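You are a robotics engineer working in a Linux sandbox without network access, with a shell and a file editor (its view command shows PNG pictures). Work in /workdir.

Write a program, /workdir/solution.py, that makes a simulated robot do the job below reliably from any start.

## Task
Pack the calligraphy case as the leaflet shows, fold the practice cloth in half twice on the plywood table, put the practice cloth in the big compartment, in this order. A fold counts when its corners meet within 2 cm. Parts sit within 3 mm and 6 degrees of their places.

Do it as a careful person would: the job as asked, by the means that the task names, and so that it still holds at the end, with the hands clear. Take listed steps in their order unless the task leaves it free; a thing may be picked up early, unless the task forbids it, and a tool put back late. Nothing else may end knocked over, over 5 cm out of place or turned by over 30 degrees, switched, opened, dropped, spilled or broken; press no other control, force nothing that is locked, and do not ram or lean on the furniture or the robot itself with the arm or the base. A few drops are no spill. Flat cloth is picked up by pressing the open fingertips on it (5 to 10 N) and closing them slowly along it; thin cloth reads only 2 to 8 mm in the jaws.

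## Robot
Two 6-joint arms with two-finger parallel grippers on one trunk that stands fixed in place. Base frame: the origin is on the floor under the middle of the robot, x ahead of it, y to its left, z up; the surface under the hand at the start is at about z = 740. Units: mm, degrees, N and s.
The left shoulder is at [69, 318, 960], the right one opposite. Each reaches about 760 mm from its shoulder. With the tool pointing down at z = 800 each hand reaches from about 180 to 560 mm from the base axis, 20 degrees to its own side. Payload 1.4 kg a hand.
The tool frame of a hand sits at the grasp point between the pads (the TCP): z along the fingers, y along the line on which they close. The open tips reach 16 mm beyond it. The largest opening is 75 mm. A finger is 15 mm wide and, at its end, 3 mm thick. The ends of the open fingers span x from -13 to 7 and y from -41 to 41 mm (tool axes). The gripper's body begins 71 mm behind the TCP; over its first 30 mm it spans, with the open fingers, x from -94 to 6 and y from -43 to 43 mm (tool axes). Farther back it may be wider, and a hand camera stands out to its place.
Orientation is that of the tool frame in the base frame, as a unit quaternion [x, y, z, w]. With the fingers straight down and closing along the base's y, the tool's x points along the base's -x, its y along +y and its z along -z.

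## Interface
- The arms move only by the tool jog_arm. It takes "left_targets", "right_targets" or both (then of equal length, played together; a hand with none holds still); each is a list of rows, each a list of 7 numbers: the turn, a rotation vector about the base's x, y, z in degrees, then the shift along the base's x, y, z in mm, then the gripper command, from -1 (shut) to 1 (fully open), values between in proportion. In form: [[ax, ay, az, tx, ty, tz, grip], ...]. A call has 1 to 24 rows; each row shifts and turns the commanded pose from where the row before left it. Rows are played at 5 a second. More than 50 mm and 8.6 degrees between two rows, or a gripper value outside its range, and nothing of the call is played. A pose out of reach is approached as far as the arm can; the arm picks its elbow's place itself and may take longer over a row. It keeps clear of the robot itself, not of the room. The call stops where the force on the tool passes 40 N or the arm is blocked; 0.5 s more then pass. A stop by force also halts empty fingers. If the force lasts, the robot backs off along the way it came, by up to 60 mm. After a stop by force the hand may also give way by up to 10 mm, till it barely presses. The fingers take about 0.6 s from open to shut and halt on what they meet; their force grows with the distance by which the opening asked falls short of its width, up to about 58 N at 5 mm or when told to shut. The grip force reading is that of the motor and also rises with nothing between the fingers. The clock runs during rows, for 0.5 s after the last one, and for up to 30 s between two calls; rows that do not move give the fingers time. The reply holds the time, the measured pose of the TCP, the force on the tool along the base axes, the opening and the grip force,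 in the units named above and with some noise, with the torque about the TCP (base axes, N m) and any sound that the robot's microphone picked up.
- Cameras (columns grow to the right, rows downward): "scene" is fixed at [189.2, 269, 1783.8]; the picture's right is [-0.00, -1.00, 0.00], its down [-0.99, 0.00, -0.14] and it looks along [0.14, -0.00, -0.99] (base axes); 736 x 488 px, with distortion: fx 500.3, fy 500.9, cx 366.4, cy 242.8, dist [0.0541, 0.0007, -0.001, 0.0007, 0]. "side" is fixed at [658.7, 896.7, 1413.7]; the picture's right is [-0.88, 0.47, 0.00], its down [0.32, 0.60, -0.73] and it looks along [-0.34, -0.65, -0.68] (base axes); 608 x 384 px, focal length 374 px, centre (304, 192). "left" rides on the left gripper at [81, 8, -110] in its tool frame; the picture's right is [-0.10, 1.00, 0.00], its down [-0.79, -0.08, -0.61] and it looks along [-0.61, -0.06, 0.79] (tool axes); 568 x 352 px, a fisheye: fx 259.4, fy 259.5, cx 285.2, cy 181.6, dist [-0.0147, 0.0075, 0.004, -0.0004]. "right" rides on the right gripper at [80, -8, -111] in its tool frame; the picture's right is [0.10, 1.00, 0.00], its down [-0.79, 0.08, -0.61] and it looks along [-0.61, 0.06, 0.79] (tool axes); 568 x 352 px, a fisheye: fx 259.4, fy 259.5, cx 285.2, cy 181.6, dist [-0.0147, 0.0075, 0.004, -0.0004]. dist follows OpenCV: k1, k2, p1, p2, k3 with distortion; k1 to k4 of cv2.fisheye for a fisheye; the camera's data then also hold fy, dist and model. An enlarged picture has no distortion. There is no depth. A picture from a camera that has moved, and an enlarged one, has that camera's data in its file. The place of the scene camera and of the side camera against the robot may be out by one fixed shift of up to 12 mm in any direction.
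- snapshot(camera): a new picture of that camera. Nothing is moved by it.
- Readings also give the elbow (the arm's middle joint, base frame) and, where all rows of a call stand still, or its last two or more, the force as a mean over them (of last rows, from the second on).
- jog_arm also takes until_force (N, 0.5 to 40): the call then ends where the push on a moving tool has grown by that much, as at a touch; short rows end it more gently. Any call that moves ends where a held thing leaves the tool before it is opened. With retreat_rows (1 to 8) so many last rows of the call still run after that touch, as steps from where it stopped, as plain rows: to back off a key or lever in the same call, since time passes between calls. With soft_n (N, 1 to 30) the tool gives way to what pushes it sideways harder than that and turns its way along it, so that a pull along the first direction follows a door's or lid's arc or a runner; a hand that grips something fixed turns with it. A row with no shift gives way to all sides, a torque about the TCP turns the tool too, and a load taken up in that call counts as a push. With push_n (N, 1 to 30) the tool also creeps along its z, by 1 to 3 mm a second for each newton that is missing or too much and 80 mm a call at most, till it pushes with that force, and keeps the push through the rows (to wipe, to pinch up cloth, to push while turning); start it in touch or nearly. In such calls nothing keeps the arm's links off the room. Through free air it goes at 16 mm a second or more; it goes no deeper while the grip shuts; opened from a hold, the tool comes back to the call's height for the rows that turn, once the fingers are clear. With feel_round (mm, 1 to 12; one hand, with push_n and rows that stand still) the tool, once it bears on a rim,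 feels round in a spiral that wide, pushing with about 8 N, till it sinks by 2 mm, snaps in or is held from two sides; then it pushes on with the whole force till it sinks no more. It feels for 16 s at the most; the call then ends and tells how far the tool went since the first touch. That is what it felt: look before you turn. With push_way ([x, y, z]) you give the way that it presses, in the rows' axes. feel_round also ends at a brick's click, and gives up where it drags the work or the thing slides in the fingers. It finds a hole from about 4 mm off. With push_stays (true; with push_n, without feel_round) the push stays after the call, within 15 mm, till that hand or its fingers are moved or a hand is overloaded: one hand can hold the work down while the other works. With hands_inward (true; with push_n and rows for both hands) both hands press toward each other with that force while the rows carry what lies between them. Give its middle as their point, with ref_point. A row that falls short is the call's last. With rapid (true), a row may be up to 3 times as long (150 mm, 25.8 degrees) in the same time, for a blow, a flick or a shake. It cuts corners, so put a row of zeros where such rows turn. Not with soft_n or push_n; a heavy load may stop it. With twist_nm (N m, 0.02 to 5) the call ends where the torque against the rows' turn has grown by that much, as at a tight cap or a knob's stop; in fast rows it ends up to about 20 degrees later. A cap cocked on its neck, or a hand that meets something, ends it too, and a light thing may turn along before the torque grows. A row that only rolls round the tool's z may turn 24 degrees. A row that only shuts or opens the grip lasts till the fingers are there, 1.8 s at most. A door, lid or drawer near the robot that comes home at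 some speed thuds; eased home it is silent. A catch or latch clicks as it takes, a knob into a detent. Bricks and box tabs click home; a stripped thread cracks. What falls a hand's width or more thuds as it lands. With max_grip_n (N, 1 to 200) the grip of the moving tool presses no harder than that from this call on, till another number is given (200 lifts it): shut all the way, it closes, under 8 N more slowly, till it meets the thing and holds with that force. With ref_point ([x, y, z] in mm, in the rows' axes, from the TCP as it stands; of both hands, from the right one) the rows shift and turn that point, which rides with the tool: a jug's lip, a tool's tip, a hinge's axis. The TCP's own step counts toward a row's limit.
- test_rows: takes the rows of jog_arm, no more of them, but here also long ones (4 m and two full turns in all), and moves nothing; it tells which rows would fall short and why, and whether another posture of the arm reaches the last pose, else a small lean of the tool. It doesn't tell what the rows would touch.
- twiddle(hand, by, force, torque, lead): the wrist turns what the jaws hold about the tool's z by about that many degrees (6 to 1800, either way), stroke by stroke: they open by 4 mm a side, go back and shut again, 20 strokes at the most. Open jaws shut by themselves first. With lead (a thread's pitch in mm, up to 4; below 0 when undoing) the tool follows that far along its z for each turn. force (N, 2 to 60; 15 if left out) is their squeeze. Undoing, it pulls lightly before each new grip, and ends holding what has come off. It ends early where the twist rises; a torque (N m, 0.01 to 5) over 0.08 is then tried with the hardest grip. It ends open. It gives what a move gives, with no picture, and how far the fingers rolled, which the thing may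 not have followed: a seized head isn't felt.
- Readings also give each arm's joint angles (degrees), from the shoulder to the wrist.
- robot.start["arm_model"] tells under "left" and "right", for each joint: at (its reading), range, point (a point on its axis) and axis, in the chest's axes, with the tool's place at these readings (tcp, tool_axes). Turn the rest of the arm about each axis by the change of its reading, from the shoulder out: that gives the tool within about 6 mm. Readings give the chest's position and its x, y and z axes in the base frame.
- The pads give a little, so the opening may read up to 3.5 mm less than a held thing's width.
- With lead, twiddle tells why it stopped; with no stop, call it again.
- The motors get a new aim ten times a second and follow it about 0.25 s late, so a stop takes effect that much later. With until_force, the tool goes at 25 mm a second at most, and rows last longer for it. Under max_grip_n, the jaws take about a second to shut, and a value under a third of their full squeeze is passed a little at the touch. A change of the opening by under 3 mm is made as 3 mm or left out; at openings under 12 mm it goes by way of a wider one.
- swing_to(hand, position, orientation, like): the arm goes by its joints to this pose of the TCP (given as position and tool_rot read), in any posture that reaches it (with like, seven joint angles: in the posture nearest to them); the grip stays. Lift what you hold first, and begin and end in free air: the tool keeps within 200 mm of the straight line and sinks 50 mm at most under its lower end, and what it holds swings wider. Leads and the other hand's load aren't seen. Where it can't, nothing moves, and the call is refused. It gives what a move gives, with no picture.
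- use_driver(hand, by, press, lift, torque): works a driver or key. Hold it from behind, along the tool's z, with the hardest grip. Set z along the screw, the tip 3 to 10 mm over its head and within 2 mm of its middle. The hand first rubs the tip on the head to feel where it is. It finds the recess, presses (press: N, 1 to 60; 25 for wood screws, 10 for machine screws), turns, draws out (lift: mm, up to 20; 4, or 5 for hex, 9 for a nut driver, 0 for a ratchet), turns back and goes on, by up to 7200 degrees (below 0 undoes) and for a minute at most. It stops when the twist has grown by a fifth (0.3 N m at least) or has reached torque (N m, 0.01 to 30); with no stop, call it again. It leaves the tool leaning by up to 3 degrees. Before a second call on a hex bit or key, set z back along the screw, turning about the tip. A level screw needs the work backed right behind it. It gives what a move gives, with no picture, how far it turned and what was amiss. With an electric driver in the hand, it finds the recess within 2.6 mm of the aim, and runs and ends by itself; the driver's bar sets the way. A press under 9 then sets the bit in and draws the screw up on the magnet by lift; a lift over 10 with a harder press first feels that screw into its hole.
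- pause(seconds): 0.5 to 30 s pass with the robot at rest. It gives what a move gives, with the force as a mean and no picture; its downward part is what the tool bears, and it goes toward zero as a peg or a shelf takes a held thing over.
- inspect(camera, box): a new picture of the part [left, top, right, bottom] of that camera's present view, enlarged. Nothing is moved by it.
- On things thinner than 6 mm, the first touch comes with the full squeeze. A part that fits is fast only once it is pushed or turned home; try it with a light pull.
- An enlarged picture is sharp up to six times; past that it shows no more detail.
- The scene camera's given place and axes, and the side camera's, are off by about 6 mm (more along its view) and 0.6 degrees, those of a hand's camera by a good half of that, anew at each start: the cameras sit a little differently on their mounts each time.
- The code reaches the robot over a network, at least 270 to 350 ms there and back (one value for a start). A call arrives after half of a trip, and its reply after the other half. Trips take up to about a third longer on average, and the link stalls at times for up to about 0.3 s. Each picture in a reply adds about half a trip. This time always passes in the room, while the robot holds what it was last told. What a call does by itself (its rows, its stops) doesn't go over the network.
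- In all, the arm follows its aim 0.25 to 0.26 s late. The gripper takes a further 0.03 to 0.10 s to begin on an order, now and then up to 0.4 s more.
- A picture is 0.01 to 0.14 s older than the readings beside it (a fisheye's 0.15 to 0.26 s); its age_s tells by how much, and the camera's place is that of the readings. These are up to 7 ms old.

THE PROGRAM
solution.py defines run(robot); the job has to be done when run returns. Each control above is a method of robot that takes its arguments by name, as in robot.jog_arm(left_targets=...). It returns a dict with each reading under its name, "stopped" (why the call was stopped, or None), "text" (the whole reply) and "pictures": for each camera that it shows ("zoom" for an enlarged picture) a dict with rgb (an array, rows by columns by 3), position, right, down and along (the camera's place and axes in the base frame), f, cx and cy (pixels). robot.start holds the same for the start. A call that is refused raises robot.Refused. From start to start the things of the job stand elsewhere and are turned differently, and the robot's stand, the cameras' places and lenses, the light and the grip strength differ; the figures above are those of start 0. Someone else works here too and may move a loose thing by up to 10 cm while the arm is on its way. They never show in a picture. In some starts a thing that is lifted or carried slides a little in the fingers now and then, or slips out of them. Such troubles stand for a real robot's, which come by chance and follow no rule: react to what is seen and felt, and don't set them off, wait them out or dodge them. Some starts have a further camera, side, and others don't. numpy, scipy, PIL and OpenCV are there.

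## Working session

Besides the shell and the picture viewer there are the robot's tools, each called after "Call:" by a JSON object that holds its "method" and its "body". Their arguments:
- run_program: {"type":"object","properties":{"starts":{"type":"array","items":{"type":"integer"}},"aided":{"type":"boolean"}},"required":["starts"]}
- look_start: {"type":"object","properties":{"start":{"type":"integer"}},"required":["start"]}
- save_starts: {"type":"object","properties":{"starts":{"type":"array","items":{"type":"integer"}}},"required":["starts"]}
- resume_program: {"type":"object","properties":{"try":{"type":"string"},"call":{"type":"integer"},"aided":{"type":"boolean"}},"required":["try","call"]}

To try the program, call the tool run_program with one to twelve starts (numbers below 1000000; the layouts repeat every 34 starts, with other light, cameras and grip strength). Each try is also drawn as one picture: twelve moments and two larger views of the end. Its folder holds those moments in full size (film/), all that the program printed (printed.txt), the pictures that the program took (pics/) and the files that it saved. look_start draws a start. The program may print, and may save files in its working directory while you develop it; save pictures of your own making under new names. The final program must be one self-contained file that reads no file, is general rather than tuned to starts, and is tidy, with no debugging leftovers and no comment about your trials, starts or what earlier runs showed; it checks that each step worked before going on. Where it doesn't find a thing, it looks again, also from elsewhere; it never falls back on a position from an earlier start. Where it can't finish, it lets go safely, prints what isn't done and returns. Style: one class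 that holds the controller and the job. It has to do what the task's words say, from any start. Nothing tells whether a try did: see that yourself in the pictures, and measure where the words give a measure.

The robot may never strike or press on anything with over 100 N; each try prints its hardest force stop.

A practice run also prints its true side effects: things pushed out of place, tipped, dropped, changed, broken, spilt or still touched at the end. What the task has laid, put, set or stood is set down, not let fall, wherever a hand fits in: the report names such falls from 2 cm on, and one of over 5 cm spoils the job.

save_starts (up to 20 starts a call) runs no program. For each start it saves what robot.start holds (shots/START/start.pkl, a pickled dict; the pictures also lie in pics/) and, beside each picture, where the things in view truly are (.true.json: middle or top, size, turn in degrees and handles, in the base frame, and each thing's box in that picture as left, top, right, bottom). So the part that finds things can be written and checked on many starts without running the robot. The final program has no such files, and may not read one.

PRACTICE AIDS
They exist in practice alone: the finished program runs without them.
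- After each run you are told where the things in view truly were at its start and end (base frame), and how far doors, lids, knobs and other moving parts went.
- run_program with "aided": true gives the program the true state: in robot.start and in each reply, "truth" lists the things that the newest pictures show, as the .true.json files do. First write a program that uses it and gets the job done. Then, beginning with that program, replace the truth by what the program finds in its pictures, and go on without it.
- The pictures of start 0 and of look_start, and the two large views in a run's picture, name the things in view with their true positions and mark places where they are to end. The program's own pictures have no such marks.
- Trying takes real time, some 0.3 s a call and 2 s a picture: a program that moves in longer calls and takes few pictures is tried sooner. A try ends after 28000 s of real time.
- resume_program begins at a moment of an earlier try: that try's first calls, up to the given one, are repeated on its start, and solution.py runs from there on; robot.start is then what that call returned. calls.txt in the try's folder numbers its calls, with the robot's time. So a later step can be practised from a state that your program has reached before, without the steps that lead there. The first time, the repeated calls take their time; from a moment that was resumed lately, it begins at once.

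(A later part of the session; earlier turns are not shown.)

```bash
cd /workdir; cat src/40_control.py
```

```text
class Job:
    """The controller of the robot and the job that it does."""

    def __init__(self, robot):
        self.robot = robot
        self.random = np.random.default_rng(0)
        self.arms = {hand: self.new_arm(hand) for hand in SIDE}
        self.overhead = Record(pose=camera_pose(robot.start['pictures']['scene']))
        self.whites = {}
        self.case, self.board, self.rails, self.leaflet = (
            Record(shape=shape, pose=None) for shape in (CASE, BOARD, RAILS, LEAFLET))
        self.trunk = Record(shape=TRUNK, pose=np.eye(4))
        self.table = None
        self.parts = make_parts()

    # ---------------------------------------------------------------------------------------- arms

    def new_arm(self, hand):
        start = self.robot.start
        pose = self.read_pose(start, hand)
        mount = inverse(pose) @ camera_pose(start['pictures'][hand])
        return Record(command=pose, q=backward(hand, pose), slack=np.zeros(6), grip=1.0,
                      gap=start[hand + '_finger_gap'], errors=ERROR_MEAN.copy(),
                      doubt=np.diag(ERROR_SPREAD ** 2), leads=LEADS.copy(), given_mount=mount,
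                      mount=mount, held=None, hold=None)

    @staticmethod
    def read_pose(reply, hand):
        T = shift(reply[hand + '_position'])
        T[:3, :3] = Rotation.from_quat(reply[hand + '_tool_rot']).as_matrix()
        return T

    def links(self, hand, errors=None):
        """The true angles of an arm's links."""
        arm = self.arms[hand]
        errors = arm.errors if errors is None else errors
        return arm.q + joint_errors(hand, arm.q, errors) + errors[LASH] * arm.slack

    def tool(self, hand):
        return true_pose(hand, self.links(hand), self.arms[hand].errors)

    def readings_for(self, hand, links):
        errors = self.arms[hand].errors
        return links - joint_errors(hand, links - joint_errors(hand, links, errors), errors)

    def reach_margin(self, hand, T):
        """Degrees left to the nearest joint limit at these tool poses; negative out of reach."""
        errors = self.arms[hand].errors
        q = true_links(hand, T, errors) - errors[OFFSET]
        return np.nan_to_num(np.minimum(q - JOINT_LOW, JOINT_HIGH - q).min(-1), nan=-90.0)

    def note(self, reply):
        """Take over the readings of a reply. The local calibration fades with the way gone."""
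        for hand, arm in self.arms.items():
            q = backward(hand, self.read_pose(reply, hand))
            gone = q - arm.q
            arm.q, arm.gap = q, reply[hand + '_finger_gap']
            kept = np.ones(36)
            kept[LOCAL] = np.exp(-norm(gone) / 50 - min(norm(gone), 1) / 12)
            arm.errors = arm.errors * kept
            arm.doubt = arm.doubt * np.outer(kept, kept) + np.diag((1 - kept ** 2) * ERROR_SPREAD ** 2)
        return reply

    def swing(self, hand, T):
        """Go through free air to a pose as it is read; this also fixes the commanded pose."""
        arm = self.arms[hand]
        before = arm.q
        self.note(self.robot.swing_to(hand=hand, position=origin(T).tolist(),
                                      orientation=Rotation.from_matrix(T[:3, :3]).as_quat().tolist()))
        arm.command = T
        arm.slack = np.clip(arm.slack + (arm.q - before) / 0.25, -1, 1)

    def send(self, commands, grips=None, **options):
        """Play commanded poses, a row each, for one hand or both. False if the arms were stopped."""
        count = len(next(iter(commands.values())))
        rows = {}
        for hand, poses in commands.items():
            arm = self.arms[hand]
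            before = np.concatenate([arm.command[None], poses[:-1]])
            grip = np.broadcast_to((grips or {}).get(hand, arm.grip), count)
            rows[hand + '_targets'] = np.c_[untwist(poses @ inverse(before))[:, :3],
                                            origin(poses) - origin(before), grip]
            arm.command, arm.grip = poses[-1], float(grip[-1])
        for part in np.array_split(np.arange(count), -(-count // 24)):
            reply = self.note(self.robot.jog_arm(
                **{key: value[part].tolist() for key, value in rows.items()}, **options))
            if reply['stopped'] or 'out of reach' in reply['text']:
                for hand in commands:
                    arm = self.arms[hand]
                    arm.command = forward(hand, arm.q)
                    arm.grip = float(rows[hand + '_targets'][part[-1], 6])
                return False
        return True

    def move(self, paths, pace=30.0, grips=None, learn=False):
        """Take one hand or both through true tool poses, by at most pace mm a row.

        Each joint's command leads it by its friction and by what the load makes it sag, so that it
        arrives where it should. Slow moves through free air can teach the leads.
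        """
        ways, counts = {}, 1
        for hand, path in paths.items():
            way = true_links(hand, np.reshape(path, (-1, 4, 4)), self.arms[hand].errors)
            if self.reach_margin(hand, np.reshape(path, (-1, 4, 4))).min() < -2.5:
                raise RuntimeError(f'a pose is out of the {hand} arm\'s reach')
            ways[hand] = way = np.vstack([self.links(hand), way])
            poses = forward(hand, way)
            steps = untwist(inverse(poses[:-1]) @ poses[1:])
            need = np.max([norm(steps[:, 3:]), 5 * norm(steps[:, :3]),
                           4 * np.abs(np.diff(way, axis=0)).max(1)], 0)
            counts = np.maximum(counts, np.ceil(need / pace).astype(int))
        aims = {}
        for hand, way in ways.items():
            arm = self.arms[hand]
            links = np.vstack([np.linspace(a, b, n + 1)[1:] for a, b, n in zip(way, way[1:], counts)])
            legs = np.diff(way, axis=0)
            senses = np.sign(legs) * (np.abs(legs) > 0.04)
            offsets = []
            for sense in senses:
                arm.slack = np.where(sense == 0, arm.slack, sense)
                lead = (arm.leads[0] * (1 - sense) + arm.leads[1] * (1 + sense)) / 2
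                offsets.append(lead - arm.errors[LASH] * arm.slack)
            aim = self.readings_for(hand, links) + np.repeat(offsets, counts, 0)
            if arm.held:
                torque = arm.held.mass * 9.81 * levers(hand, links, origin(arm.hold)) / 1000
                aim += np.degrees(torque / STIFFNESS)
            aim = np.clip(aim, JOINT_LOW + 0.3, JOINT_HIGH - 0.3)
            aims[hand] = np.vstack([backward(hand, arm.command), aim, aim[-1]])
        done = self.send(self.within_row_limits(aims), grips)
        for hand, way in ways.items():
            leg, short = way[-1] - way[-2], np.clip(way[-1] - self.links(hand), -0.6, 0.6)
            if done and learn:
                self.arms[hand].leads += 0.35 * short * np.array([leg < -0.3, leg > 0.3])
        return done

    @staticmethod
    def within_row_limits(aims):
        """Commanded poses along joint angles, with every step that is too long for a row halved."""
        while True:
            poses = {hand: forward(hand, q) for hand, q in aims.items()}
            steps = np.array([untwist(inverse(T[:-1]) @ T[1:]) for T in poses.values()])
            long = np.flatnonzero(((norm(steps[..., :3]) > 8.4) | (norm(steps[..., 3:]) > 49)).any(0))
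            if not len(long):
                return {hand: T[1:] for hand, T in poses.items()}
            aims = {hand: np.insert(q, long + 1, (q[long] + q[long + 1]) / 2, 0)
                    for hand, q in aims.items()}

    def set_gap(self, hand, gap, rows=1, **options):
        """Open or shut the fingers to a gap, over so many rows, with the arm at rest."""
        arm = self.arms[hand]
        grips = np.linspace(arm.grip, np.clip(gap / 37.5 - 1, -1, 1), rows + 1)[1:]
        return self.send({hand: np.repeat(arm.command[None], rows, 0)}, {hand: grips}, **options)

    def bodies(self, but=None):
        """The things whose places are known."""
        things = [self.case, self.board, self.rails, *self.parts]
        return [thing for thing in things if thing.pose is not None and thing is not but]

    def obstacles(self, but=None):
        return widened(height_field([*self.bodies(but), self.leaflet, self.trunk]), 2)

    def raised(self, hand, T, height):
        """The pose that much higher, and tilted outward or inward where the arm needs that."""
        bearing = turn(Z, heading(origin(T) - shoulder(hand)))
        leans = np.array(sorted(range(-30, 61, 2), key=abs))
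        tilted = (shift(origin(T) + height * UP) @ bearing @ turn(Y, -leans) @ inverse(bearing)
                  @ shift(-origin(T)) @ T)
        return tilted[np.minimum(self.reach_margin(hand, tilted), 2.5).argmax()]

    def travel(self, hand, T, gap=None):
        """Go to a pose by the lowest way that keeps the hand and its load clear of everything."""
        arm, here = self.arms[hand], self.tool(hand)
        field = self.obstacles(arm.held)
        points = hand_points(arm.gap, 75 - arm.gap)[0]
        if arm.held:
            points = np.vstack([points, apply(arm.hold, arm.held.skin[::5])])
        lowest = min(here[2, 3], T[2, 3])
        for level in lowest + np.arange(0, 200, 10):
            ends = [self.raised(hand, E, level - E[2, 3]) if level > E[2, 3] else E for E in (here, T)]
            way = np.linspace(*true_links(hand, np.array(ends), arm.errors), 30)
            if headroom(field, apply(true_pose(hand, way, arm.errors), points)).min() > 16:
                break
        grips = None if gap is None else {hand: min(gap / 37.5 - 1, 1)}
        return self.move({hand: [*ends, T]}, 24 if arm.held else 36, grips)

    def park(self, hand, bearing=PARKED[0]):
        """Take an arm out of the way, to its own side."""
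        q = np.r_[SIDE[hand] * bearing, PARKED[1:]]
        arm = self.arms[hand]
        if np.abs(arm.q - q)[1:4].max() > 8 or SIDE[hand] * arm.q[0] < bearing - 8:
            self.travel(hand, true_pose(hand, q, arm.errors))

    # ------------------------------------------------------------------------------------- cameras

    def white(self, camera, picture):
        if camera not in self.whites:
            self.whites[camera] = white_point(picture['rgb'])
        return self.whites[camera]

    def scene_view(self, centre=None, width=None):
        """A picture from above: all of it, or enlarged so that it spans width mm about a point."""
        if centre is None:
            picture = self.robot.snapshot(camera='scene')['pictures']['scene']
            return make_view(picture, self.overhead, white=self.white('scene', picture))
        lens = self.robot.start['pictures']['scene']
        size = np.array(lens['rgb'].shape[1::-1], float)
        seen = apply(inverse(self.overhead.pose), centre)
        box = size * np.clip(width * lens['f'] / seen[2] / size[0], 1 / 6, 1)
        corner = np.clip(pixels(lens, seen) - box / 2, 0, size - box)
        reply = self.robot.inspect(camera='scene', box=np.r_[corner, corner + box].astype(int).tolist())
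        picture = reply['pictures']['zoom']
        given = inverse(camera_pose(lens)) @ camera_pose(picture)
        return make_view(picture, self.overhead, given, self.whites['scene'])

    def hand_view(self, hand):
        """A picture from a hand at rest, on a carrier that stands for the tool."""
        arm = self.arms[hand]
        for _ in range(4):
            picture = self.robot.snapshot(camera=hand)['pictures'][hand]
            pose = camera_pose(picture) @ inverse(arm.given_mount)
            crept = norm(origin(pose) - origin(forward(hand, arm.q)))
            arm.q = backward(hand, pose)
            if crept < 1.0:
                break
        return make_view(picture, Record(pose=self.tool(hand)), arm.mount, self.white(hand, picture),
                         [gripper_blocker(arm.gap)])

    def tool_doubt(self, hand):
        """How the tool's pose varies with the arm's errors, and the covariance that results."""
        arm = self.arms[hand]
        back = inverse(self.tool(hand))
        varied = [true_pose(hand, self.links(hand, e), e) for e in arm.errors + 0.01 * np.eye(36)]
        slope = untwist(back @ np.array(varied)).T / 0.01
        return slope, slope @ arm.doubt @ slope.T + np.diag([0.02] * 3 + [0.05] * 3) ** 2

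    def localise(self, hand, view, landmarks, others=()):
        """Find the tool's pose from the landmarks in its picture and calibrate the arm with it."""
        arm, tool = self.arms[hand], view.carrier
        slope, doubt = self.tool_doubt(hand)
        expected, best = tool.pose, None
        spread = np.sqrt(np.diag(doubt))
        blur = view.picture['f'] * (np.radians(spread[:3].max()) + spread[3:].max() / 250)
        span = float(np.clip(2 * blur, 4, 30))
        for attempt in range(16 if span > 10 else 4):
            scatter = self.random.multivariate_normal(np.zeros(6), doubt) * min(attempt, 2) * 0.6
            tool.pose = expected @ twist(scatter)
            if span > 10 or attempt:
                u, v = np.degrees(best_slide(view, landmarks, max(span, 10), others) / view.picture['f'])
                tool.pose = tool.pose @ view.mount @ twist([v, -u, 0, 0, 0, 0]) @ inverse(view.mount)
            reaches = [r for r in (10, 7, 5) if r < span or attempt] + [4, 3, 2]
            fit = align([view], landmarks, [unknown(tool, doubt, expected)], reaches, others, 6)
            fit.met, fit.pose = fit.share @ fit.count / max(fit.count.sum(), 1), tool.pose
            if best is None or fit.met > best.met:
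                best = fit
            if best.met > 0.75:
                break
        found = best.met > 0.6 and best.count.sum() > 40
        if found:
            gain = arm.doubt @ slope.T
            weight = best.information @ np.linalg.inv(np.eye(6) + doubt @ best.information)
            arm.errors = arm.errors + gain @ np.linalg.solve(doubt, untwist(inverse(expected) @ best.pose))
            arm.doubt = arm.doubt - gain @ weight @ gain.T
        tool.pose = self.tool(hand)
        return found

    def find_mount(self, hand, picture):
        """Fit the camera's place on the hand to the outline of the fingers."""
        arm = self.arms[hand]
        fingers = Record(shape=finger_outline(arm.gap), pose=np.eye(4))
        camera = Record(pose=None)
        view, best = make_view(picture, camera), (0, arm.mount)
        for depth in (0, 3, -3):
            camera.pose = arm.given_mount @ lift(depth)
            slide = best_slide(view, [fingers], 16, spacing=3) * 115 / picture['f']
            camera.pose = camera.pose @ shift([*-slide, 0])
            prior = unknown(camera, [0.3] * 3 + [3] * 3, arm.given_mount)
            fit = align([view], [fingers], [prior], [6, 4, 3, 2, 2], spacing=2)
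            best = max(best, (fit.share[0], camera.pose), key=lambda pair: pair[0])
        arm.mount = best[1]
        return best[0]

    # --------------------------------------------------------------------------- case, board, arms

    def find_furniture(self):
        """Locate the case and the board; their known sizes also set the scene camera right."""
        flat = [1e-3, 1e-3, 3, 20, 20, 1e-3]
        given = self.overhead.pose
        for _ in range(3):
            whole = self.scene_view()
            self.case.pose = find_slab(whole, 240, 366, 24, lambda rgb: tints(rgb)[..., 0])
            self.board.pose = find_slab(whole, 330, 240, BOARD_TOP, lambda rgb: tints(rgb) @ (-1, 1, 0))
            bodies = [self.case, self.board]
            unknowns = [unknown(body, flat) for body in bodies]
            unknowns.append(unknown(self.overhead, [0.5, 0.5, 0.4, 4, 4, 8], given))
            align([whole], bodies, unknowns, [4, 3, 2, 2], spacing=3)
            views = [self.scene_view(origin(body.pose), 600) for body in bodies]
            fit = align(views, bodies, unknowns, [4, 3, 2, 2], spacing=3)
            if fit.share.min() > 0.55:
                self.rails.pose = self.board.pose
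                self.leaflet.pose = find_leaflet(whole, self.case)
                self.table = find_table(whole)
                return whole
        raise RuntimeError('the case or the parts board was not found')

    def landmarks(self):
        return [self.case, self.board]

    def gaze(self, hand, target, height, swivel=0.0, tilt=10.0):
        """A tool pose at a height over the table, with the camera looking toward the target."""
        yaw = heading(target - shoulder(hand))
        for back in range(0, 400, 20):
            place = apply(turn(Z, yaw), (-back, 0, 0)) + (*target[:2], TABLE + height)
            T = hand_pose(place, yaw + swivel, tilt)
            if self.reach_margin(hand, T) > 4:
                break
        return T

    def calibrate(self, hand):
        """Show the case to an arm's camera from several poses, then the board to the left one."""
        side, case, board = SIDE[hand], self.case.pose, self.board.pose
        stops = [(apply(case, (-40, 60 * side, 0)), 190, 0, 10),
                 (apply(case, (-60, 40 + 90 * side, 0)), 140, 40 * side, 25),
                 (apply(case, (-30, 70 + 130 * side, 0)), 130, -30 * side, 0)]
        if hand == 'left':
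            stops += [(apply(board, (-30, -60, 0)), 190, 0, 10), (apply(board, (0, 0, 0)), 160, 40, 25)]
        found = 0
        for number, stop in enumerate(stops):
            self.swing(hand, self.gaze(hand, *stop))
            self.note(self.robot.pause(seconds=1.0))
            view = self.hand_view(hand)
            if not number:
                self.find_mount(hand, view.picture)
                view.mount = self.arms[hand].mount
            found += self.localise(hand, view, self.landmarks(), self.bodies())
        if found < 2:
            raise RuntimeError(f'the {hand} camera does not recognise the case')
```

```bash
cd /workdir; cat src/60_parts.py; cat dev/trace_.py dev/sol_pack.py dev/build.py
```

```text
    # -------------------------------------------------------------------------------- planning moves

    def seats(self, part):
        """Every pose in which the part would be packed."""
        base = self.case.pose if part.base is None else squared(part.base.pose, UP)
        packed = [other for other in self.parts if other.packed and other.name == part.name]
        spins = turn(Z, np.arange(0, 360, 360 / (part.symmetry or 12)))
        return np.array([base @ seat @ spin for seat in part.seats for spin in spins
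                         if all(norm(origin(base @ seat) - origin(o.pose)) > 20
                                for o in packed if o is not part)])

    def misfit(self, part, pose):
        """The seat nearest to a pose, how far the pose is beside it at most, and how far above."""
        seats = self.seats(part)
        if not part.symmetry:
            seats = seats[:1] @ turn(Z, heading((inverse(seats[0]) @ pose)[:3, 0]))
        points = part.shape.points[part.shape.points[:, 2] < 12 - part.height / 2 + 0.1]
        off = apply(pose, points) - apply(seats, points)
        k = norm(off).max(1).argmin()
        return Record(seat=seats[k], beside=norm(off[k, :, :2]).max(), above=off[k, :, 2].max())

    def stops(self, part, field):
        """Free, level places where the part can be set down on its way, and what each costs."""
        floors = [(self.case.pose @ shift(COMPARTMENT + (x, y, 0)), 0)
                  for x in (-65, 0, 65) for y in (-35, 0, 40)]
        if len(part.stances) > 1:
            floors += [(self.board.pose @ shift((x, y, BOARD_TOP)), 5)
                       for x, y in ((-110, -60), (-20, -60), (70, -60), (110, 40))]
        poses, costs = [], []
        for floor, cost in floors:
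            for number, stance in enumerate(part.stances):
                depth = apply(stance, part.shape.points)[:, 2].min()
                for yaw in range(0, 360, 30):
                    poses.append(floor @ turn(Z, yaw) @ lift(-depth) @ stance)
                    costs.append(cost + 5 * number)
        poses = np.array(poses)
        free = headroom(widened(field, 8), apply(poses, part.skin[::3])).min(1) > -1
        return poses[free], np.array(costs, float)[free]

    def strain(self, hand, T, spans, field):
        """What it costs to open or close the fingers at tool poses; infinite where it cannot be."""
        tilt = angle_between(T[..., :3, 2], -UP)
        spans = np.broadcast_to(np.ceil(spans), tilt.shape)
        margin, room = np.full(tilt.shape, -1.0), np.full(tilt.shape, -1.0)
        near = (tilt < 66) & (spans < 67)
        margin[near] = np.minimum(self.reach_margin(hand, T[near]),
                                  self.reach_margin(hand, lift(14) @ T[near]))
        for span in np.unique(spans[margin > 2]):
            points, keep_off = hand_points(span, 10)
            chosen = np.argwhere((margin > 2) & (spans == span))
            for chunk in np.array_split(chosen, 1 + len(chosen) // 2000):
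                index = tuple(chunk.T)
                room[index] = (headroom(field, apply(T[index], points)) - keep_off).min(1)
        cost = 0.1 + (tilt / 12) ** 2 + np.maximum(0, 10 - margin) + 2 * np.maximum(0, 2 - room)
        return np.where(room > 0, cost, np.inf)

    def ways_askew(self, part, hand, onward, field):
        """A few ways to take a part that no square grasp suits, with their costs."""
        ways = []
        for grasp, cost in zip(part.grasps, onward):
            T = part.pose @ grasp.pose
            if np.isfinite(cost) and T[2, 2] < -0.5 and abs(T[2, 1]) < 0.5:
                poses, costs = askew(part, grasp)
                costs = costs + cost + self.strain(hand, poses, grasp.width, field)
                ways += [(c, pose, grasp) for c, pose in zip(costs, poses) if np.isfinite(c)]
        found = []
        for cost, pose, grasp in sorted(ways, key=lambda way: way[0]):
            entry = straddled(part, grasp, pose)
            if entry and np.isfinite(self.strain(hand, part.pose @ entry.pose[None], entry.span, field)):
                found.append(Record(cost=cost, hand=hand, grasp=grasp, entry=entry))
            if len(found) == 30:
                break
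        return found

    def plan(self, part):
        """The first grasp on the cheapest way to the part's seat, by way of stops where needed."""
        field = self.obstacles(part)
        stops, tolls = self.stops(part, field)
        seats = lift(part.drop) @ self.seats(part)
        poses = np.concatenate([stops, seats, part.pose[None]])
        holds, spans, prices = (np.array([getattr(grasp, key) for grasp in part.grasps])
                                for key in ('pose', 'span', 'cost'))
        strains = {hand: self.strain(hand, poses[:, None] @ holds, spans, field) + prices
                   for hand in SIDE}
        strains['left'][len(stops):-1] = np.inf
        strains['right'][len(stops):-1] *= np.where(prices < 10, 4, np.inf)
        to_go = np.r_[np.full(len(stops), np.inf), np.zeros(len(seats))]
        for _ in range(4):
            onward = {hand: (strain[:-1] + to_go[:, None]).min(0) for hand, strain in strains.items()}
            totals = np.array([strains[hand] + onward[hand] for hand in SIDE])
            to_go[:len(stops)] = totals[:, :len(stops)].min((0, 2)) + tolls + 25
        ways = [Record(cost=cost, hand=hand, grasp=grasp, entry=grasp)
                for hand, costs in zip(SIDE, totals[:, -1])
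                for grasp, cost in zip(part.grasps, costs) if np.isfinite(cost)]
        if len(ways) < 3:
            for hand in SIDE:
                ways += self.ways_askew(part, hand, onward[hand] + prices + 10, field)
        if not ways:
            raise RuntimeError(f'no hand can take the {part.name} where it lies')
        way = min(ways, key=lambda way: way.cost + 12 * part.missed.count((way.hand, id(way.grasp))))
        return Record(**vars(way), source=part.pose, to_go=to_go, stops=len(stops),
                      places=inverse(self.case.pose) @ poses[:-1])

    def destination(self, part, plan):
        """The best place for the part as the hand now holds it, and whether that is its seat."""
        places, field = self.case.pose @ plan.places, self.obstacles(part)
        for hold, slack in ((inverse(self.arms[plan.hand].hold), 1.5), (plan.grasp.pose, 0)):
            costs = self.strain(plan.hand, lift(slack) @ places @ hold, plan.grasp.width, field)
            costs[plan.stops:] *= np.inf if plan.hand == 'left' or plan.grasp.cost >= 10 else 4
            costs += np.minimum(plan.to_go, 1000)
            if np.isfinite(costs.min()):
                return places[costs.argmin()], costs.argmin() >= plan.stops
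        return plan.source, False

    def opening(self, T, width, field):
        """The widest gap, of a few, with which the fingers fit round the part at this tool pose."""
        for extra in (24, 18, 14):
            points, keep_off = hand_points(width, extra + 2)
            if width + extra <= 75 and (headroom(field, apply(lift(1.5) @ T, points)) > keep_off).all():
                return width + extra
        return min(width + 10, 75)

    # -------------------------------------------------------------------------------- handling parts

    def take_turn(self, hand):
        self.park('left' if hand == 'right' else 'right', 20)

    def run_up(self, hand, T, above):
        """A pose about at one above another, from which every joint has some way to go."""
        errors = self.arms[hand].errors
        links, start = true_links(hand, np.array([T, above]), errors)
        way = np.nan_to_num(start - links)
        way = np.where(way < 0, -1, 1) * np.maximum(np.abs(way), (0.6, 0.6, 0.6, 0.8, 0.8, 1.0))
        return true_pose(hand, links + way, errors)

    def measure_hold(self, hand, view, resting=False):
        """Fit the pose of the held part in the hand. False if it is not seen there."""
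        arm = self.arms[hand]
        part, tool = arm.held, self.tool(hand)
        others, expected, fits = self.bodies(part), tool @ arm.hold, []
        for spread, slips in ((0.5, [(0, 0)]), (4, grid((0, 12, -12), (0, 1)))):
            for pitch, slide in np.reshape(slips, (2, -1)).T:
                part.pose = tool @ turn(Y, pitch) @ arm.hold
                doubt = doubt_about(part.pose, tool, [0.7, 3 * spread, 0.7, spread, 0.4, spread])
                if resting:
                    floor = doubt_about(part.pose, shift(origin(part.pose)), [99, 99, 99, 99, 99, 0.4])
                    doubt = doubt_about(part.pose, tool, [1, 2 + spread, 1.5, 1 + spread, 0.6, 1 + spread])
                    doubt = np.linalg.inv(np.linalg.inv(doubt) + np.linalg.inv(floor))
                if slide:
                    steps = project(view, origin(part.pose) + np.array([tool[:3, 0], 0 * UP]))
                    way = steps[0] - steps[1]
                    slid = best_slide(view, [part], 24, others, 4) @ way / (way @ way)
                    part.pose = shift(slid * tool[:3, 0]) @ part.pose
                reaches = [9, 6, 4, 3, 2] if spread > 1 else [5, 3, 2]
                fit = align([view], [part], [unknown(part, doubt, expected)], reaches, others, 3)
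                fits.append(Record(edges=fit.share[0] - 0.06 * len(fits[:1]), pose=part.pose))
            if fits[0].edges > 0.8:
                break
        best = max(fits, key=lambda fit: fit.edges)
        part.pose = best.pose if best.edges > 0.4 else expected
        arm.hold = inverse(tool) @ part.pose
        return best.edges > 0.4

    def holds(self, hand, width):
        return width - 5 < self.arms[hand].gap < width + 4

    def pick(self, part, plan):
        """Take up a part. False if it was not as planned, and the hand is empty."""
        hand, grasp, entry = plan.hand, plan.grasp, plan.entry
        arm, field = self.arms[hand], self.obstacles(part)
        self.take_turn(hand)
        if not self.travel(hand, self.raised(hand, part.pose @ entry.pose, HOVER), max(entry.span + 14, 45)):
            raise RuntimeError(f'the {hand} arm was stopped on its way')
        self.inspect_part(hand, part)
        if part.pose is None:
            return False
        part.pose = nearest_twin(part, part.pose, plan.source)
        T, change = part.pose @ entry.pose, untwist(inverse(plan.source) @ part.pose)
        if (norm(change[:3]) > 12 or norm(change[3:]) > 10
                or np.isinf(self.strain(hand, lift(0.7) @ T[None], entry.span, field))):
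            return False
        gap, outward = self.opening(T, entry.span, field), unit(UP - T[2, 1] * T[:3, 1])
        above = shift(headroom_needed(part, T) * outward) @ T
        if self.reach_margin(hand, above) < 1:
            above = lift(14) @ T
        for _ in range(3):
            self.move({hand: [self.run_up(hand, above, lift(10) @ above), above]}, 6,
                      {hand: gap / 37.5 - 1}, learn=True)
            if norm(origin(self.tool(hand) - above)[:2]) < (gap - entry.span) / 6:
                break
        self.move({hand: T}, 6)
        if self.tool(hand)[2, 3] > T[2, 3] + 1.2:
            self.move({hand: T}, 6)
        if norm(origin(self.tool(hand) - T)) < 5:
            self.set_gap(hand, grasp.width - 1, 3 if entry is grasp else 8)
            self.set_gap(hand, 0, 2)
        rolled = part.shape.polished and (arm.gap > 16.6) != (grasp.width > 17)
        if rolled or not self.holds(hand, grasp.width):
            if self.holds(hand, grasp.width):
                part.pose = part.pose @ turn(X, 90)
            else:
                part.missed.append((hand, id(grasp)))
            self.release(hand, gap)
            self.inspect_part(hand, part)
            return False
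        hold = inverse(self.tool(hand)) @ part.pose
        hold = squared(hold, np.array([0.0, 1, 0]), hold[:3, :3] @ grasp.pose[:3, 1])
        arm.held, arm.hold = part, shift((0, -apply(hold, origin(grasp.pose))[1], 0)) @ hold
        self.measure_hold(hand, self.look(hand), resting=entry is grasp)
        return True

    def release(self, hand, gap):
        """Open the fingers to a gap and lift the hand clear."""
        arm = self.arms[hand]
        if arm.held:
            arm.held.pose = self.tool(hand) @ arm.hold
        arm.grip, arm.held = max(arm.grip, (arm.gap - 4) / 37.5 - 1), None
        self.set_gap(hand, gap, 4)
        here = self.tool(hand)
        self.move({hand: [self.raised(hand, here, height) for height in (12, HOVER + 10)]}, 10)

    def set_down(self, hand, T):
        """Lower the held part onto a floor, with the tool at this pose."""
        for _ in range(2):
            if not self.move({hand: [self.run_up(hand, lift(7) @ T, lift(17) @ T), lift(7) @ T]}, 7, learn=True):
                return
            if norm(origin(self.tool(hand) - T) - 7 * UP) < 3:
                break
        for depth in (1.5, 3, 5):
            if not self.move({hand: lift(-depth) @ T}, 3) or self.tool(hand)[2, 3] < T[2, 3] + 1:
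                return

    def aim(self, hand, part, seat):
        """The turns of shoulder and wrist that put the held part on its pocket's rim, centred.

        Also gives how many mm a degree of each joint moves the part.
        """
        arm = self.arms[hand]
        links = self.links(hand) + np.vstack([np.zeros(6), 0.1 * np.eye(6)])
        poses = inverse(seat) @ true_pose(hand, links, arm.errors) @ arm.hold
        foot = part.height / 2 * UP
        miss = np.c_[apply(poses, -foot) + foot - part.depth * UP,
                     part.radius * poses[:, 1, 0] if part.symmetry else links[:, 5] - links[0, 5]]
        slope, turns, used = (miss[1:] - miss[0]) / 0.1, np.zeros(6), [1, 3, 4, 5]
        turns[used] = np.linalg.solve(slope[used].T, -miss[0])
        return turns, norm(slope)

    def insert(self, hand, part):
        """Line the held part up over its seat and lower it in. False if it did not go in.

        The joints stick and slip, so the fewer move, the better the aim: the wrist alone lines
        the part up, and the shoulder alone takes it past the rim.
        """
        arm, shoulder_only = self.arms[hand], np.eye(6)[1]
        for _ in range(5):
            seat = self.misfit(part, part.pose).seat
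            T = lift(part.depth) @ seat @ inverse(arm.hold)
            if self.reach_margin(hand, T) < 1:
                return False
            links = true_links(hand, T, arm.errors)
            per_mm = shoulder_only * np.degrees(1 / levers(hand, links, origin(arm.hold))[1])
            T = true_pose(hand, links + 6.5 * per_mm, arm.errors)
            path = [self.run_up(hand, T, lift(10) @ T), T]
            for nudge in range(9):
                if not self.move({hand: path}, 5, learn=True):
                    return False
                view = self.look(hand)
                if not view.placed or not self.measure_hold(hand, view):
                    return False
                turns, reach = self.aim(hand, part, seat)
                wrong = np.abs(turns) * reach > (0.8 if part.drop else 0.4) + 0.04 * nudge
                wrong[1] = False
                if not wrong.any():
                    break
                end = self.links(hand) + turns * wrong
                start = end - np.sign(turns) * wrong * np.maximum(np.abs(turns), 0.6)
                path = true_pose(hand, np.array([start, end]), arm.errors)
            past_rim = true_pose(hand, self.links(hand) + turns * shoulder_only - 2.5 * per_mm, arm.errors)
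            if not self.move({hand: [past_rim, lift(part.drop - 2) @ seat @ inverse(arm.hold)]}, 3):
                return False
            self.measure_hold(hand, self.look(hand))
            if self.misfit(part, part.pose).above < part.drop + 2.5:
                return True
        return False

    def carry(self, part, plan):
        """Bring the held part to its seat or to a stop on the way, and let go of it there."""
        hand, arm, width = plan.hand, self.arms[plan.hand], plan.grasp.width
        self.move({hand: [self.raised(hand, self.tool(hand), height) for height in (8, HOVER)]}, 8)
        for _ in range(4):
            if not self.holds(hand, width):
                break
            place, final = self.destination(part, plan)
            hover = self.raised(hand, place @ inverse(arm.hold), HOVER - 10 + final * part.depth)
            if not self.travel(hand, hover):
                continue
            view = self.look(hand)
            if not view.placed:
                self.survey()
                continue
            self.measure_hold(hand, view)
            if self.reach_margin(hand, place @ inverse(arm.hold)) < 1:
                continue
            if not final:
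                self.set_down(hand, place @ inverse(arm.hold))
            elif not self.insert(hand, part):
                plan.to_go[plan.stops:] += 40
                self.move({hand: self.raised(hand, self.tool(hand), 20)}, 8)
                continue
            if self.holds(hand, width):
                self.release(hand, self.opening(self.tool(hand), width, self.obstacles(part)))
                part.pose = self.misfit(part, part.pose).seat if final else part.pose
                self.inspect_part(hand, part)
                return
        if self.holds(hand, width):
            raise RuntimeError(f'the {part.name} could not be set down')
        self.release(hand, 75)
        part.pose = None

    def pack(self, part):
        for _ in range(12):
            if part.pose is None:
                self.seek(part)
            fit = self.misfit(part, part.pose)
            part.packed = fit.beside < 2.8 and fit.above < 2.5
            if part.packed:
                return
            plan = self.plan(part)
            if self.pick(part, plan):
                self.carry(part, plan)
        raise RuntimeError(f'the {part.name} would not go into its place')
"""dev only: logging of the part handling"""
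from rig import *
import rig
def tru(name):
    t=STATE.truth if isinstance(STATE.truth,list) else STATE.truth.get('things',[]) if STATE.truth else []
    key={'beige brush':'beige writing brush','brown brush':'brown writing brush','paperweight':'brass paperweight','paste pot':'seal paste pot','ink stone':'ink stone','pot cover':'paste pot cover','stone cover':'ink stone cover','seal':'stone seal','ink bottle':'black ink bottle'}.get(name)
    return [(x['centre'],x['yaw'],x['tilt']) for x in t if x['name']==key]
def pose(T): return 'None' if T is None else f'{origin(T).round(1)} yaw {heading(T[:3,0]):.1f} lean {angle_between(T[:3,2],UP):.1f}'
def save(view,bodies,tag,others=(),scale=2):
    os.makedirs('ov',exist_ok=True); cv2.imwrite(f'ov/{STATE.n:04d}_{tag}.jpg',draw(view,[b for b in bodies if b.pose is not None],scale,others),[cv2.IMWRITE_JPEG_QUALITY,88])
def rec(r,part,view,spot,reach,field,others,expected=None):
    log('recognise',part.name,f'merit {r.merit:.2f}',[(round(float(f.edges),2),round(float(f.colour),2)) for f in r.fits[:5]],pose(r.pose),'moved',None if expected is None else (origin(r.pose)-origin(expected)).round(1),'true',tru(part.name))
    if expected is not None: save(view,[part],'rec',others)
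after(M,'recognise',rec)
def planned(r,s,part): 
    T=part.pose@r.entry.pose; log('PLAN',part.name,r.hand,'grasp',origin(r.grasp.pose).round(1),'cost',r.grasp.cost,'' if r.entry is r.grasp else 'ASKEW %s'%untwist(inverse(r.grasp.pose)@r.entry.pose).round(),'tool',origin(T).round(),'tilt',round(angle_between(T[:3,2],-UP)),'q',true_links(r.hand,T,s.arms[r.hand].errors).round())
after(Job,'plan',planned)
after(Job,'destination',lambda r,s,part,plan:log('dest',pose(inverse(s.case.pose)@r[0]),r[1]))
after(Job,'pick',lambda r,s,part,plan:log('PICK',part.name,r,'gap',s.arms[plan.hand].gap))
def pre_hold(s,hand,view,resting=False): return s.arms[hand].hold,time.process_time()
def held(r,p,s,hand,view,resting=False):
    arm=s.arms[hand]; part=arm.held; d=untwist(arm.hold@inverse(p[0])); d[3:]=origin(arm.hold)-origin(p[0])
    txt=''
    if hand=='right' and not resting:
        f=s.misfit(part,part.pose); txt=f'beside {f.beside:.2f} above {f.above:.1f} off {untwist(inverse(f.seat)@part.pose)}'
    log('hold',hand,r,LAST.fit.count,LAST.fit.share,'change',d,txt,'cpu',round(time.process_time()-p[1],2),'true',tru(part.name),'est',pose(part.pose)); save(view,[part,s.case,s.board],'hold',s.bodies(part))
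after(Job,'measure_hold',held,pre_hold)
after(Job,'insert',lambda r,s,hand,part:log('INSERT',part.name,r))
def packed(r,s,part):
    f=s.misfit(part,part.pose); log('PACKED',part.name,f'beside {f.beside:.2f} above {f.above:.2f}')
after(Job,'pack',packed)
after(Job,'set_gap',lambda r,s,hand,gap,*a,**k:log('gap',hand,gap,'->',s.arms[hand].gap))
after(Job,'survey',lambda r,s:log('SURVEY',[(p.name,None if p.pose is None else origin(p.pose).round().tolist()) for p in s.parts if not p.packed]))
def guarded(robot,fn):
    robot=Recorder(robot); job=STATE.job=Job(robot)
    try: fn(job)
    except Exception as e:
        log(traceback.format_exc()); print('FAILED',repr(e)[:200],'at call',STATE.n)
after(Job,'aim',lambda r,s,hand,part,seat:log('aim mm',(r[0]*r[1])[[1,3,4,5]]))
def checkpoint(job,tag):
    d={k:v for k,v in vars(job).items() if k!='robot'}; pickle.dump((d,job.robot.start),open(f'ck_{STATE.n}_{tag}.pkl','wb'))
def restore(job,f):
    d,start=pickle.load(open(f,'rb')); new=make_parts()
    for p,o in zip(new,d['parts']): p.pose,p.packed=o.pose,o.packed
    for k,shape in (('case',CASE),('board',BOARD),('rails',RAILS),('leaflet',LEAFLET),('trunk',TRUNK)): d[k].shape=shape
    d['parts']=new; vars(job).update(d); job.robot.start=start
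import sys; sys.path.insert(0,'/workdir/dev')
from trace_ import *
def work(job):
    job.prepare()
    for part in job.parts:
        try: job.pack(part)
        except RuntimeError as e:
            log(traceback.format_exc()); print('FAILED',part.name,e,STATE.n)
            if any(a.held for a in job.arms.values()): return
    checkpoint(job,'packed')
def run(robot): guarded(robot,work)
import glob
open('/workdir/dev/main.py','w').write(''.join(open(f).read() for f in sorted(glob.glob('/workdir/src/[0-9]*.py'))))
```

```bash
cd /workdir; ls runs | tail -12; cat dev/l.py; cat dev/rig.py; for r in 015_start35 015_start0 015_start2 015_start33; do echo == $r; grep -E "INSERT|PACKED|PICK" runs/$r/log.txt | cut -c1-90 | tr '\n' ';' | cut -c1-2500; echo; done
```

```text
011_start102
011_start34
011_start68
012_start3
013_start1
014_start1
014_start35
015_start0
015_start13
015_start2
015_start33
015_start35
import sys,re,glob
d=glob.glob(f'/workdir/runs/{sys.argv[1]}*')[0]; a,b=int(sys.argv[2]),int(sys.argv[3]); pat=sys.argv[4] if len(sys.argv)>4 else '.'; w=int(sys.argv[5]) if len(sys.argv)>5 else 200
for l in open(d+'/log.txt'):
    m=re.match(r'\[ *(\d+)',l)
    if m and a<=int(m[1])<=b and re.search(pat,l):
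        l=re.sub(r'np.float64\(([^)]*)\)',r'\1',l.rstrip()); l=re.sub(r'\[ +','[',l); l=re.sub(r' +',' ',l); l=re.sub(r'\.0?(?=[ ,\])])','',l); print(l[:w])
"""dev only: recording proxy, replay, tracing, drawing"""
import os
os.environ['OMP_NUM_THREADS']=os.environ['OPENBLAS_NUM_THREADS']='1'
import sys,pickle,time,copy,functools,traceback,numpy as np,cv2
sys.path.insert(0,'/workdir/dev')
import main as M
from main import *
np.set_printoptions(precision=2,suppress=True,linewidth=220)
def pack(r):
    r=dict(r); r['pictures']={k:{**p,'rgb':cv2.imencode('.png',p['rgb'],[cv2.IMWRITE_PNG_COMPRESSION,1])[1]} for k,p in (r.get('pictures') or {}).items()}; return r
def unpack(r):
    r=dict(r); r['pictures']={k:{**p,'rgb':cv2.imdecode(p['rgb'],1)} for k,p in (r.get('pictures') or {}).items()}; return r
STATE=Record(f=None,n=0,t=0,truth={},depth=0,job=None)
def log(*a):
    print(f'[{STATE.n:3d} {STATE.t:5.0f}]'+' '*STATE.depth,*a,file=STATE.f or sys.stdout,flush=True)
def seen(r):
    STATE.t=r.get('time_s',STATE.t)
    if r.get('truth'): STATE.truth=r['truth']
class Recorder:
    def __init__(s,robot):
        s.robot=robot; s.start=robot.start; s.Refused=robot.Refused; s.f=open('calls.pkl','wb'); pickle.dump(('start',{},pack(s.start)),s.f); STATE.f=open('log.txt','w'); seen(s.start)
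    def __getattr__(s,name):
        def call(**kw):
            try: r=getattr(s.robot,name)(**kw)
            except s.Refused as e:
                log('REFUSED',name,e); pickle.dump((name,kw,str(e)),s.f); s.f.flush(); raise
            STATE.n+=1; seen(r); pickle.dump((name,kw,pack(r)),s.f); s.f.flush()
            if r.get('stopped') or 'out of reach' in r.get('text',''): log('STOP',name,r['text'][:300].replace('\n',' | '))
            return r
        return call
def calls(d):
    f=open(d+'/calls.pkl','rb'); out=[]
    while True:
        try: out.append(pickle.load(f))
        except (EOFError,pickle.UnpicklingError): return out
class Done(BaseException): pass
class Replay:
    class Refused(Exception): pass
    def __init__(s,d,until=None): s.c=calls(d); s.start=unpack(s.c[0][2]); s.k=0; s.until=until; STATE.n=0; seen(s.start)
    def __getattr__(s,name):
        def call(**kw):
            s.k+=1
            if s.k>=len(s.c) or s.c[s.k][0]!=name or (s.until and STATE.n>=s.until): raise Done(s.k,name)
            r=s.c[s.k][2]
            if isinstance(r,str): raise s.Refused(r)
            STATE.n+=1; seen(r); return unpack(r)
        return call
def after(owner,name,fn,before=None):
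    old=getattr(owner,name); static=isinstance(getattr(owner,'__dict__',{}).get(name),staticmethod)
    @functools.wraps(old)
    def new(*a,**k):
        pre=before(*a,**k) if before else None
        r=old(*a,**k)
        try: fn(r,*a,**k) if not before else fn(r,pre,*a,**k)
        except Exception: log('trace error',traceback.format_exc())
        return r
    setattr(owner,name,staticmethod(new) if static else new)
def draw(view,bodies,scale=1,others=(),colour=(0,255,0)):
    im=cv2.resize(view.picture['rgb'][:,:,::-1],None,fx=scale,fy=scale,interpolation=cv2.INTER_CUBIC)
    for b in bodies:
        for u in outline(view,b,3/scale,[*bodies,*others]).uv: cv2.circle(im,tuple(int(round(x*16)) for x in (u+.5)*scale-.5),8,colour,-1,cv2.LINE_AA,4)
    return im
LAST=Record(fit=None,n=0)
def keep(r,*a,**k): LAST.fit=r; LAST.n+=1
after(M,'align',keep)
def pre(s,hand,view,*a,**k): LAST.n=0; return view.carrier.pose,time.process_time(),np.sqrt(np.diag(s.tool_doubt(hand)[1]))
after(Job,'localise',lambda r,p,s,hand,view,*a,**k:log('localise',hand,r,'tries',LAST.n,LAST.fit.count,LAST.fit.share,'corr',untwist(inverse(p[0])@view.carrier.pose),'sd',p[2],'cpu',round(time.process_time()-p[1],2)),pre)
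after(Job,'find_mount',lambda r,s,hand,*a:log('mount',hand,r,origin(s.arms[hand].mount),untwist(inverse(s.arms[hand].given_mount)@s.arms[hand].mount)))
after(Job,'find_furniture',lambda r,s:log('case',untwist(s.case.pose),'board',untwist(s.board.pose),LAST.fit.share,'cam',untwist(inverse(camera_pose(s.robot.start['pictures']['scene']))@s.overhead.pose)))
def moved(r,s,paths,*a,**k):
    for h,p in paths.items():
        T=np.reshape(p,(-1,4,4))[-1]; N=s.tool(h); arm=s.arms[h]
        log('move',h,'' if r else 'STOPPED','to',origin(T).round(1),'err',(origin(N)-origin(T)).round(1),untwist(N@inverse(T))[:3].round(1),'lead',(backward(h,arm.command)-arm.q).round(1),'gap',arm.gap)
after(Job,'move',moved)
== 015_start35
[ 61    80] PICK beige brush True gap 10.6;[ 83   125] PICK beige brush True gap 10.7;[ 94   142] INSERT beige brush True;[104   158] PICK beige brush True gap 10.4;[132   198] INSERT beige brush False;[149   226] PICK beige brush True gap 10.7;[156   238] INSERT beige brush True;[159   243] PACKED beige brush beside 0.90 above 1.45;[168   258] PICK brown brush True gap 10.6;[187   303] PICK brown brush True gap 10.4;[203   330] PICK brown brush True gap 10.7;[210   342] INSERT brown brush True;[213   346] PACKED brown brush beside 0.92 above 1.90;[218   357] PICK paperweight False gap 45.3;[300   491] PICK paste pot True gap 44.2;[332   541] PICK paste pot True gap 44.2;[353   587] PICK paste pot True gap 44.2;[363   604] INSERT paste pot True;[366   609] PACKED paste pot beside 1.19 above 0.35;[375   626] PICK ink stone True gap 51.8;[392   661] PICK ink stone True gap 51.7;[412   690] INSERT ink stone True;[415   696] PACKED ink stone beside 1.13 above 0.30;[426   714] PICK pot cover True gap 12.1;[447   756] PICK pot cover True gap 12.1;[457   773] INSERT pot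 cover True;[460   778] PACKED pot cover beside 0.94 above 0.16;[470   797] PICK stone cover True gap 51.1;[487   834] PICK stone cover True gap 51.0;[502   856] INSERT stone cover True;[505   861] PACKED stone cover beside 1.20 above 0.90;[515   878] PICK seal True gap 19.5;[535   920] PICK seal True gap 19.2;[546   938] INSERT seal True;[549   944] PACKED seal beside 0.82 above 0.16;[559   962] PICK ink bottle True gap 30.8;[578  1002] PICK ink bottle True gap 30.7;[589  1020] INSERT ink bottle True;[593  1026] PACKED ink bottle beside 1.01 above -0.19;

== 015_start0
[ 60    82] PICK beige brush True gap 10.6;[ 79   123] PICK beige brush True gap 10.6;[ 86   136] INSERT beige brush True;[ 89   140] PACKED beige brush beside 0.90 above -0.34;[ 97   156] PICK brown brush True gap 10.6;[117   198] PICK brown brush True gap 10.6;[126   212] INSERT brown brush True;[129   217] PACKED brown brush beside 0.83 above 0.82;[138   236] PICK paste pot True gap 44.3;[157   276] PICK paste pot True gap 44.1;[180   306] INSERT paste pot True;[183   312] PACKED paste pot beside 0.41 above 0.31;[193   329] PICK ink stone True gap 51.9;[214   371] PICK ink stone True gap 51.7;[229   394] INSERT ink stone True;[232   399] PACKED ink stone beside 0.75 above -0.18;[242   416] PICK pot cover True gap 12.0;[263   459] PICK pot cover True gap 12.0;[271   478] INSERT pot cover True;[275   483] PACKED pot cover beside 0.51 above 0.00;[284   501] PICK stone cover False gap 69.9;[291   512] PICK stone cover True gap 50.9;[310   551] PICK stone cover True gap 50.9;[327   575] PICK stone cover True gap 50.9;[338   595] INSERT stone cover True;[341   600] PACKED stone cover beside 0.65 above 1.17;[349   618] PICK seal True gap 19.2;[369   660] PICK seal True gap 19.4;[385   682] INSERT seal True;[389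   687] PACKED seal beside 1.41 above 0.08;[399   707] PICK ink bottle True gap 30.6;[422   759] PICK ink bottle True gap 30.6;[443   788] INSERT ink bottle True;[446   793] PACKED ink bottle beside 1.07 above -0.18;

== 015_start2
[ 61    83] PICK beige brush True gap 10.8;[ 81   125] PICK beige brush True gap 10.8;[ 89   138] INSERT beige brush True;[ 99   154] PICK beige brush True gap 10.4;[110   171] INSERT beige brush True;[120   189] PICK beige brush True gap 10.4;[127   200] INSERT beige brush True;[138   221] PICK brown brush True gap 10.8;[158   263] PICK brown brush True gap 10.8;[169   280] INSERT brown brush True;[172   286] PACKED brown brush beside 1.33 above 0.83;[176   295] PICK paperweight False gap 44.8;[209   340] PICK paste pot True gap 44.4;[228   381] PICK paste pot True gap 44.8;[245   404] INSERT paste pot True;[248   410] PACKED paste pot beside 0.79 above 0.22;[258   428] PICK ink stone True gap 51.6;[280   474] PICK ink stone True gap 51.6;[295   498] INSERT ink stone True;[298   503] PACKED ink stone beside 1.24 above 0.24;[309   522] PICK pot cover True gap 12.0;[331   567] PICK pot cover True gap 12.0;[360   602] INSERT pot cover True;[371   618] PICK pot cover True gap 12.0;[395   649] INSERT pot cover True;[398   655] PACKED pot cover beside 2.15 above 0.27;[407   672] PICK stone cover False gap 70.4;[414   683] PICK stone cover True gap 51.2;[433   724] PICK stone cover True gap 51.2;[450   749] INSERT stone cover True;[453   754] PACKED stone cover beside 1.23 above 1.26;[464   774] PICK seal True gap 19.2;[483   814] PICK seal True gap 19.2;[493   832] INSERT seal True;[497   838] PACKED seal beside 1.45 above -0.03;[505   855] PICK ink bottle True gap 30.8;[524   894] PICK ink bottle True gap 30.8;[541   918] INSERT ink bottle True;[544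   923] PACKED ink bottle beside 0.94 above -0.18;

== 015_start33
[ 56    76] PICK beige brush True gap 10.6;[ 76   118] PICK beige brush True gap 10.6;[ 83   129] INSERT beige brush True;[ 86   135] PACKED beige brush beside 0.93 above -0.11;[ 94   150] PICK brown brush True gap 10.6;[113   188] PICK brown brush True gap 10.6;[124   205] INSERT brown brush True;[127   210] PACKED brown brush beside 0.97 above -0.01;[154   244] PICK paperweight False gap 44.5;[176   272] PICK paperweight False gap 44.5;[198   299] PICK paperweight False gap 44.5;[221   326] PICK paperweight False gap 44.5;[223   333] PICK paperweight False gap 44.5;[249   363] PICK paperweight False gap 44.5;[273   391] PICK paperweight False gap 44.5;[282   410] PICK paperweight False gap 40.7;[285   415] PICK paperweight False gap 45.6;[309   444] PICK paperweight False gap 44.8;[331   471] PICK paperweight False gap 44.8;[369   535] PICK paperweight False gap 44.8;[393   566] PICK paperweight False gap 44.8;[395   573] PICK paperweight False gap 44.8;[419   601] PICK paperweight False gap 44.8;[421   608] PICK paperweight False gap 44.8;[444   637] PICK paperweight False gap 44.8;[466   664] PICK paperweight False gap 44.8;[489   692] PICK paperweight False gap 44.8;[528   754] PICK paperweight False gap 44.8;[554   787] PICK paperweight False gap 44.8;[594   851] PICK paperweight False gap 44.8;[596   858] PICK paperweight False gap 44.8;[635   924] PICK paperweight False gap 44.8;[644   941] PICK paste pot True gap 44.8;
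```

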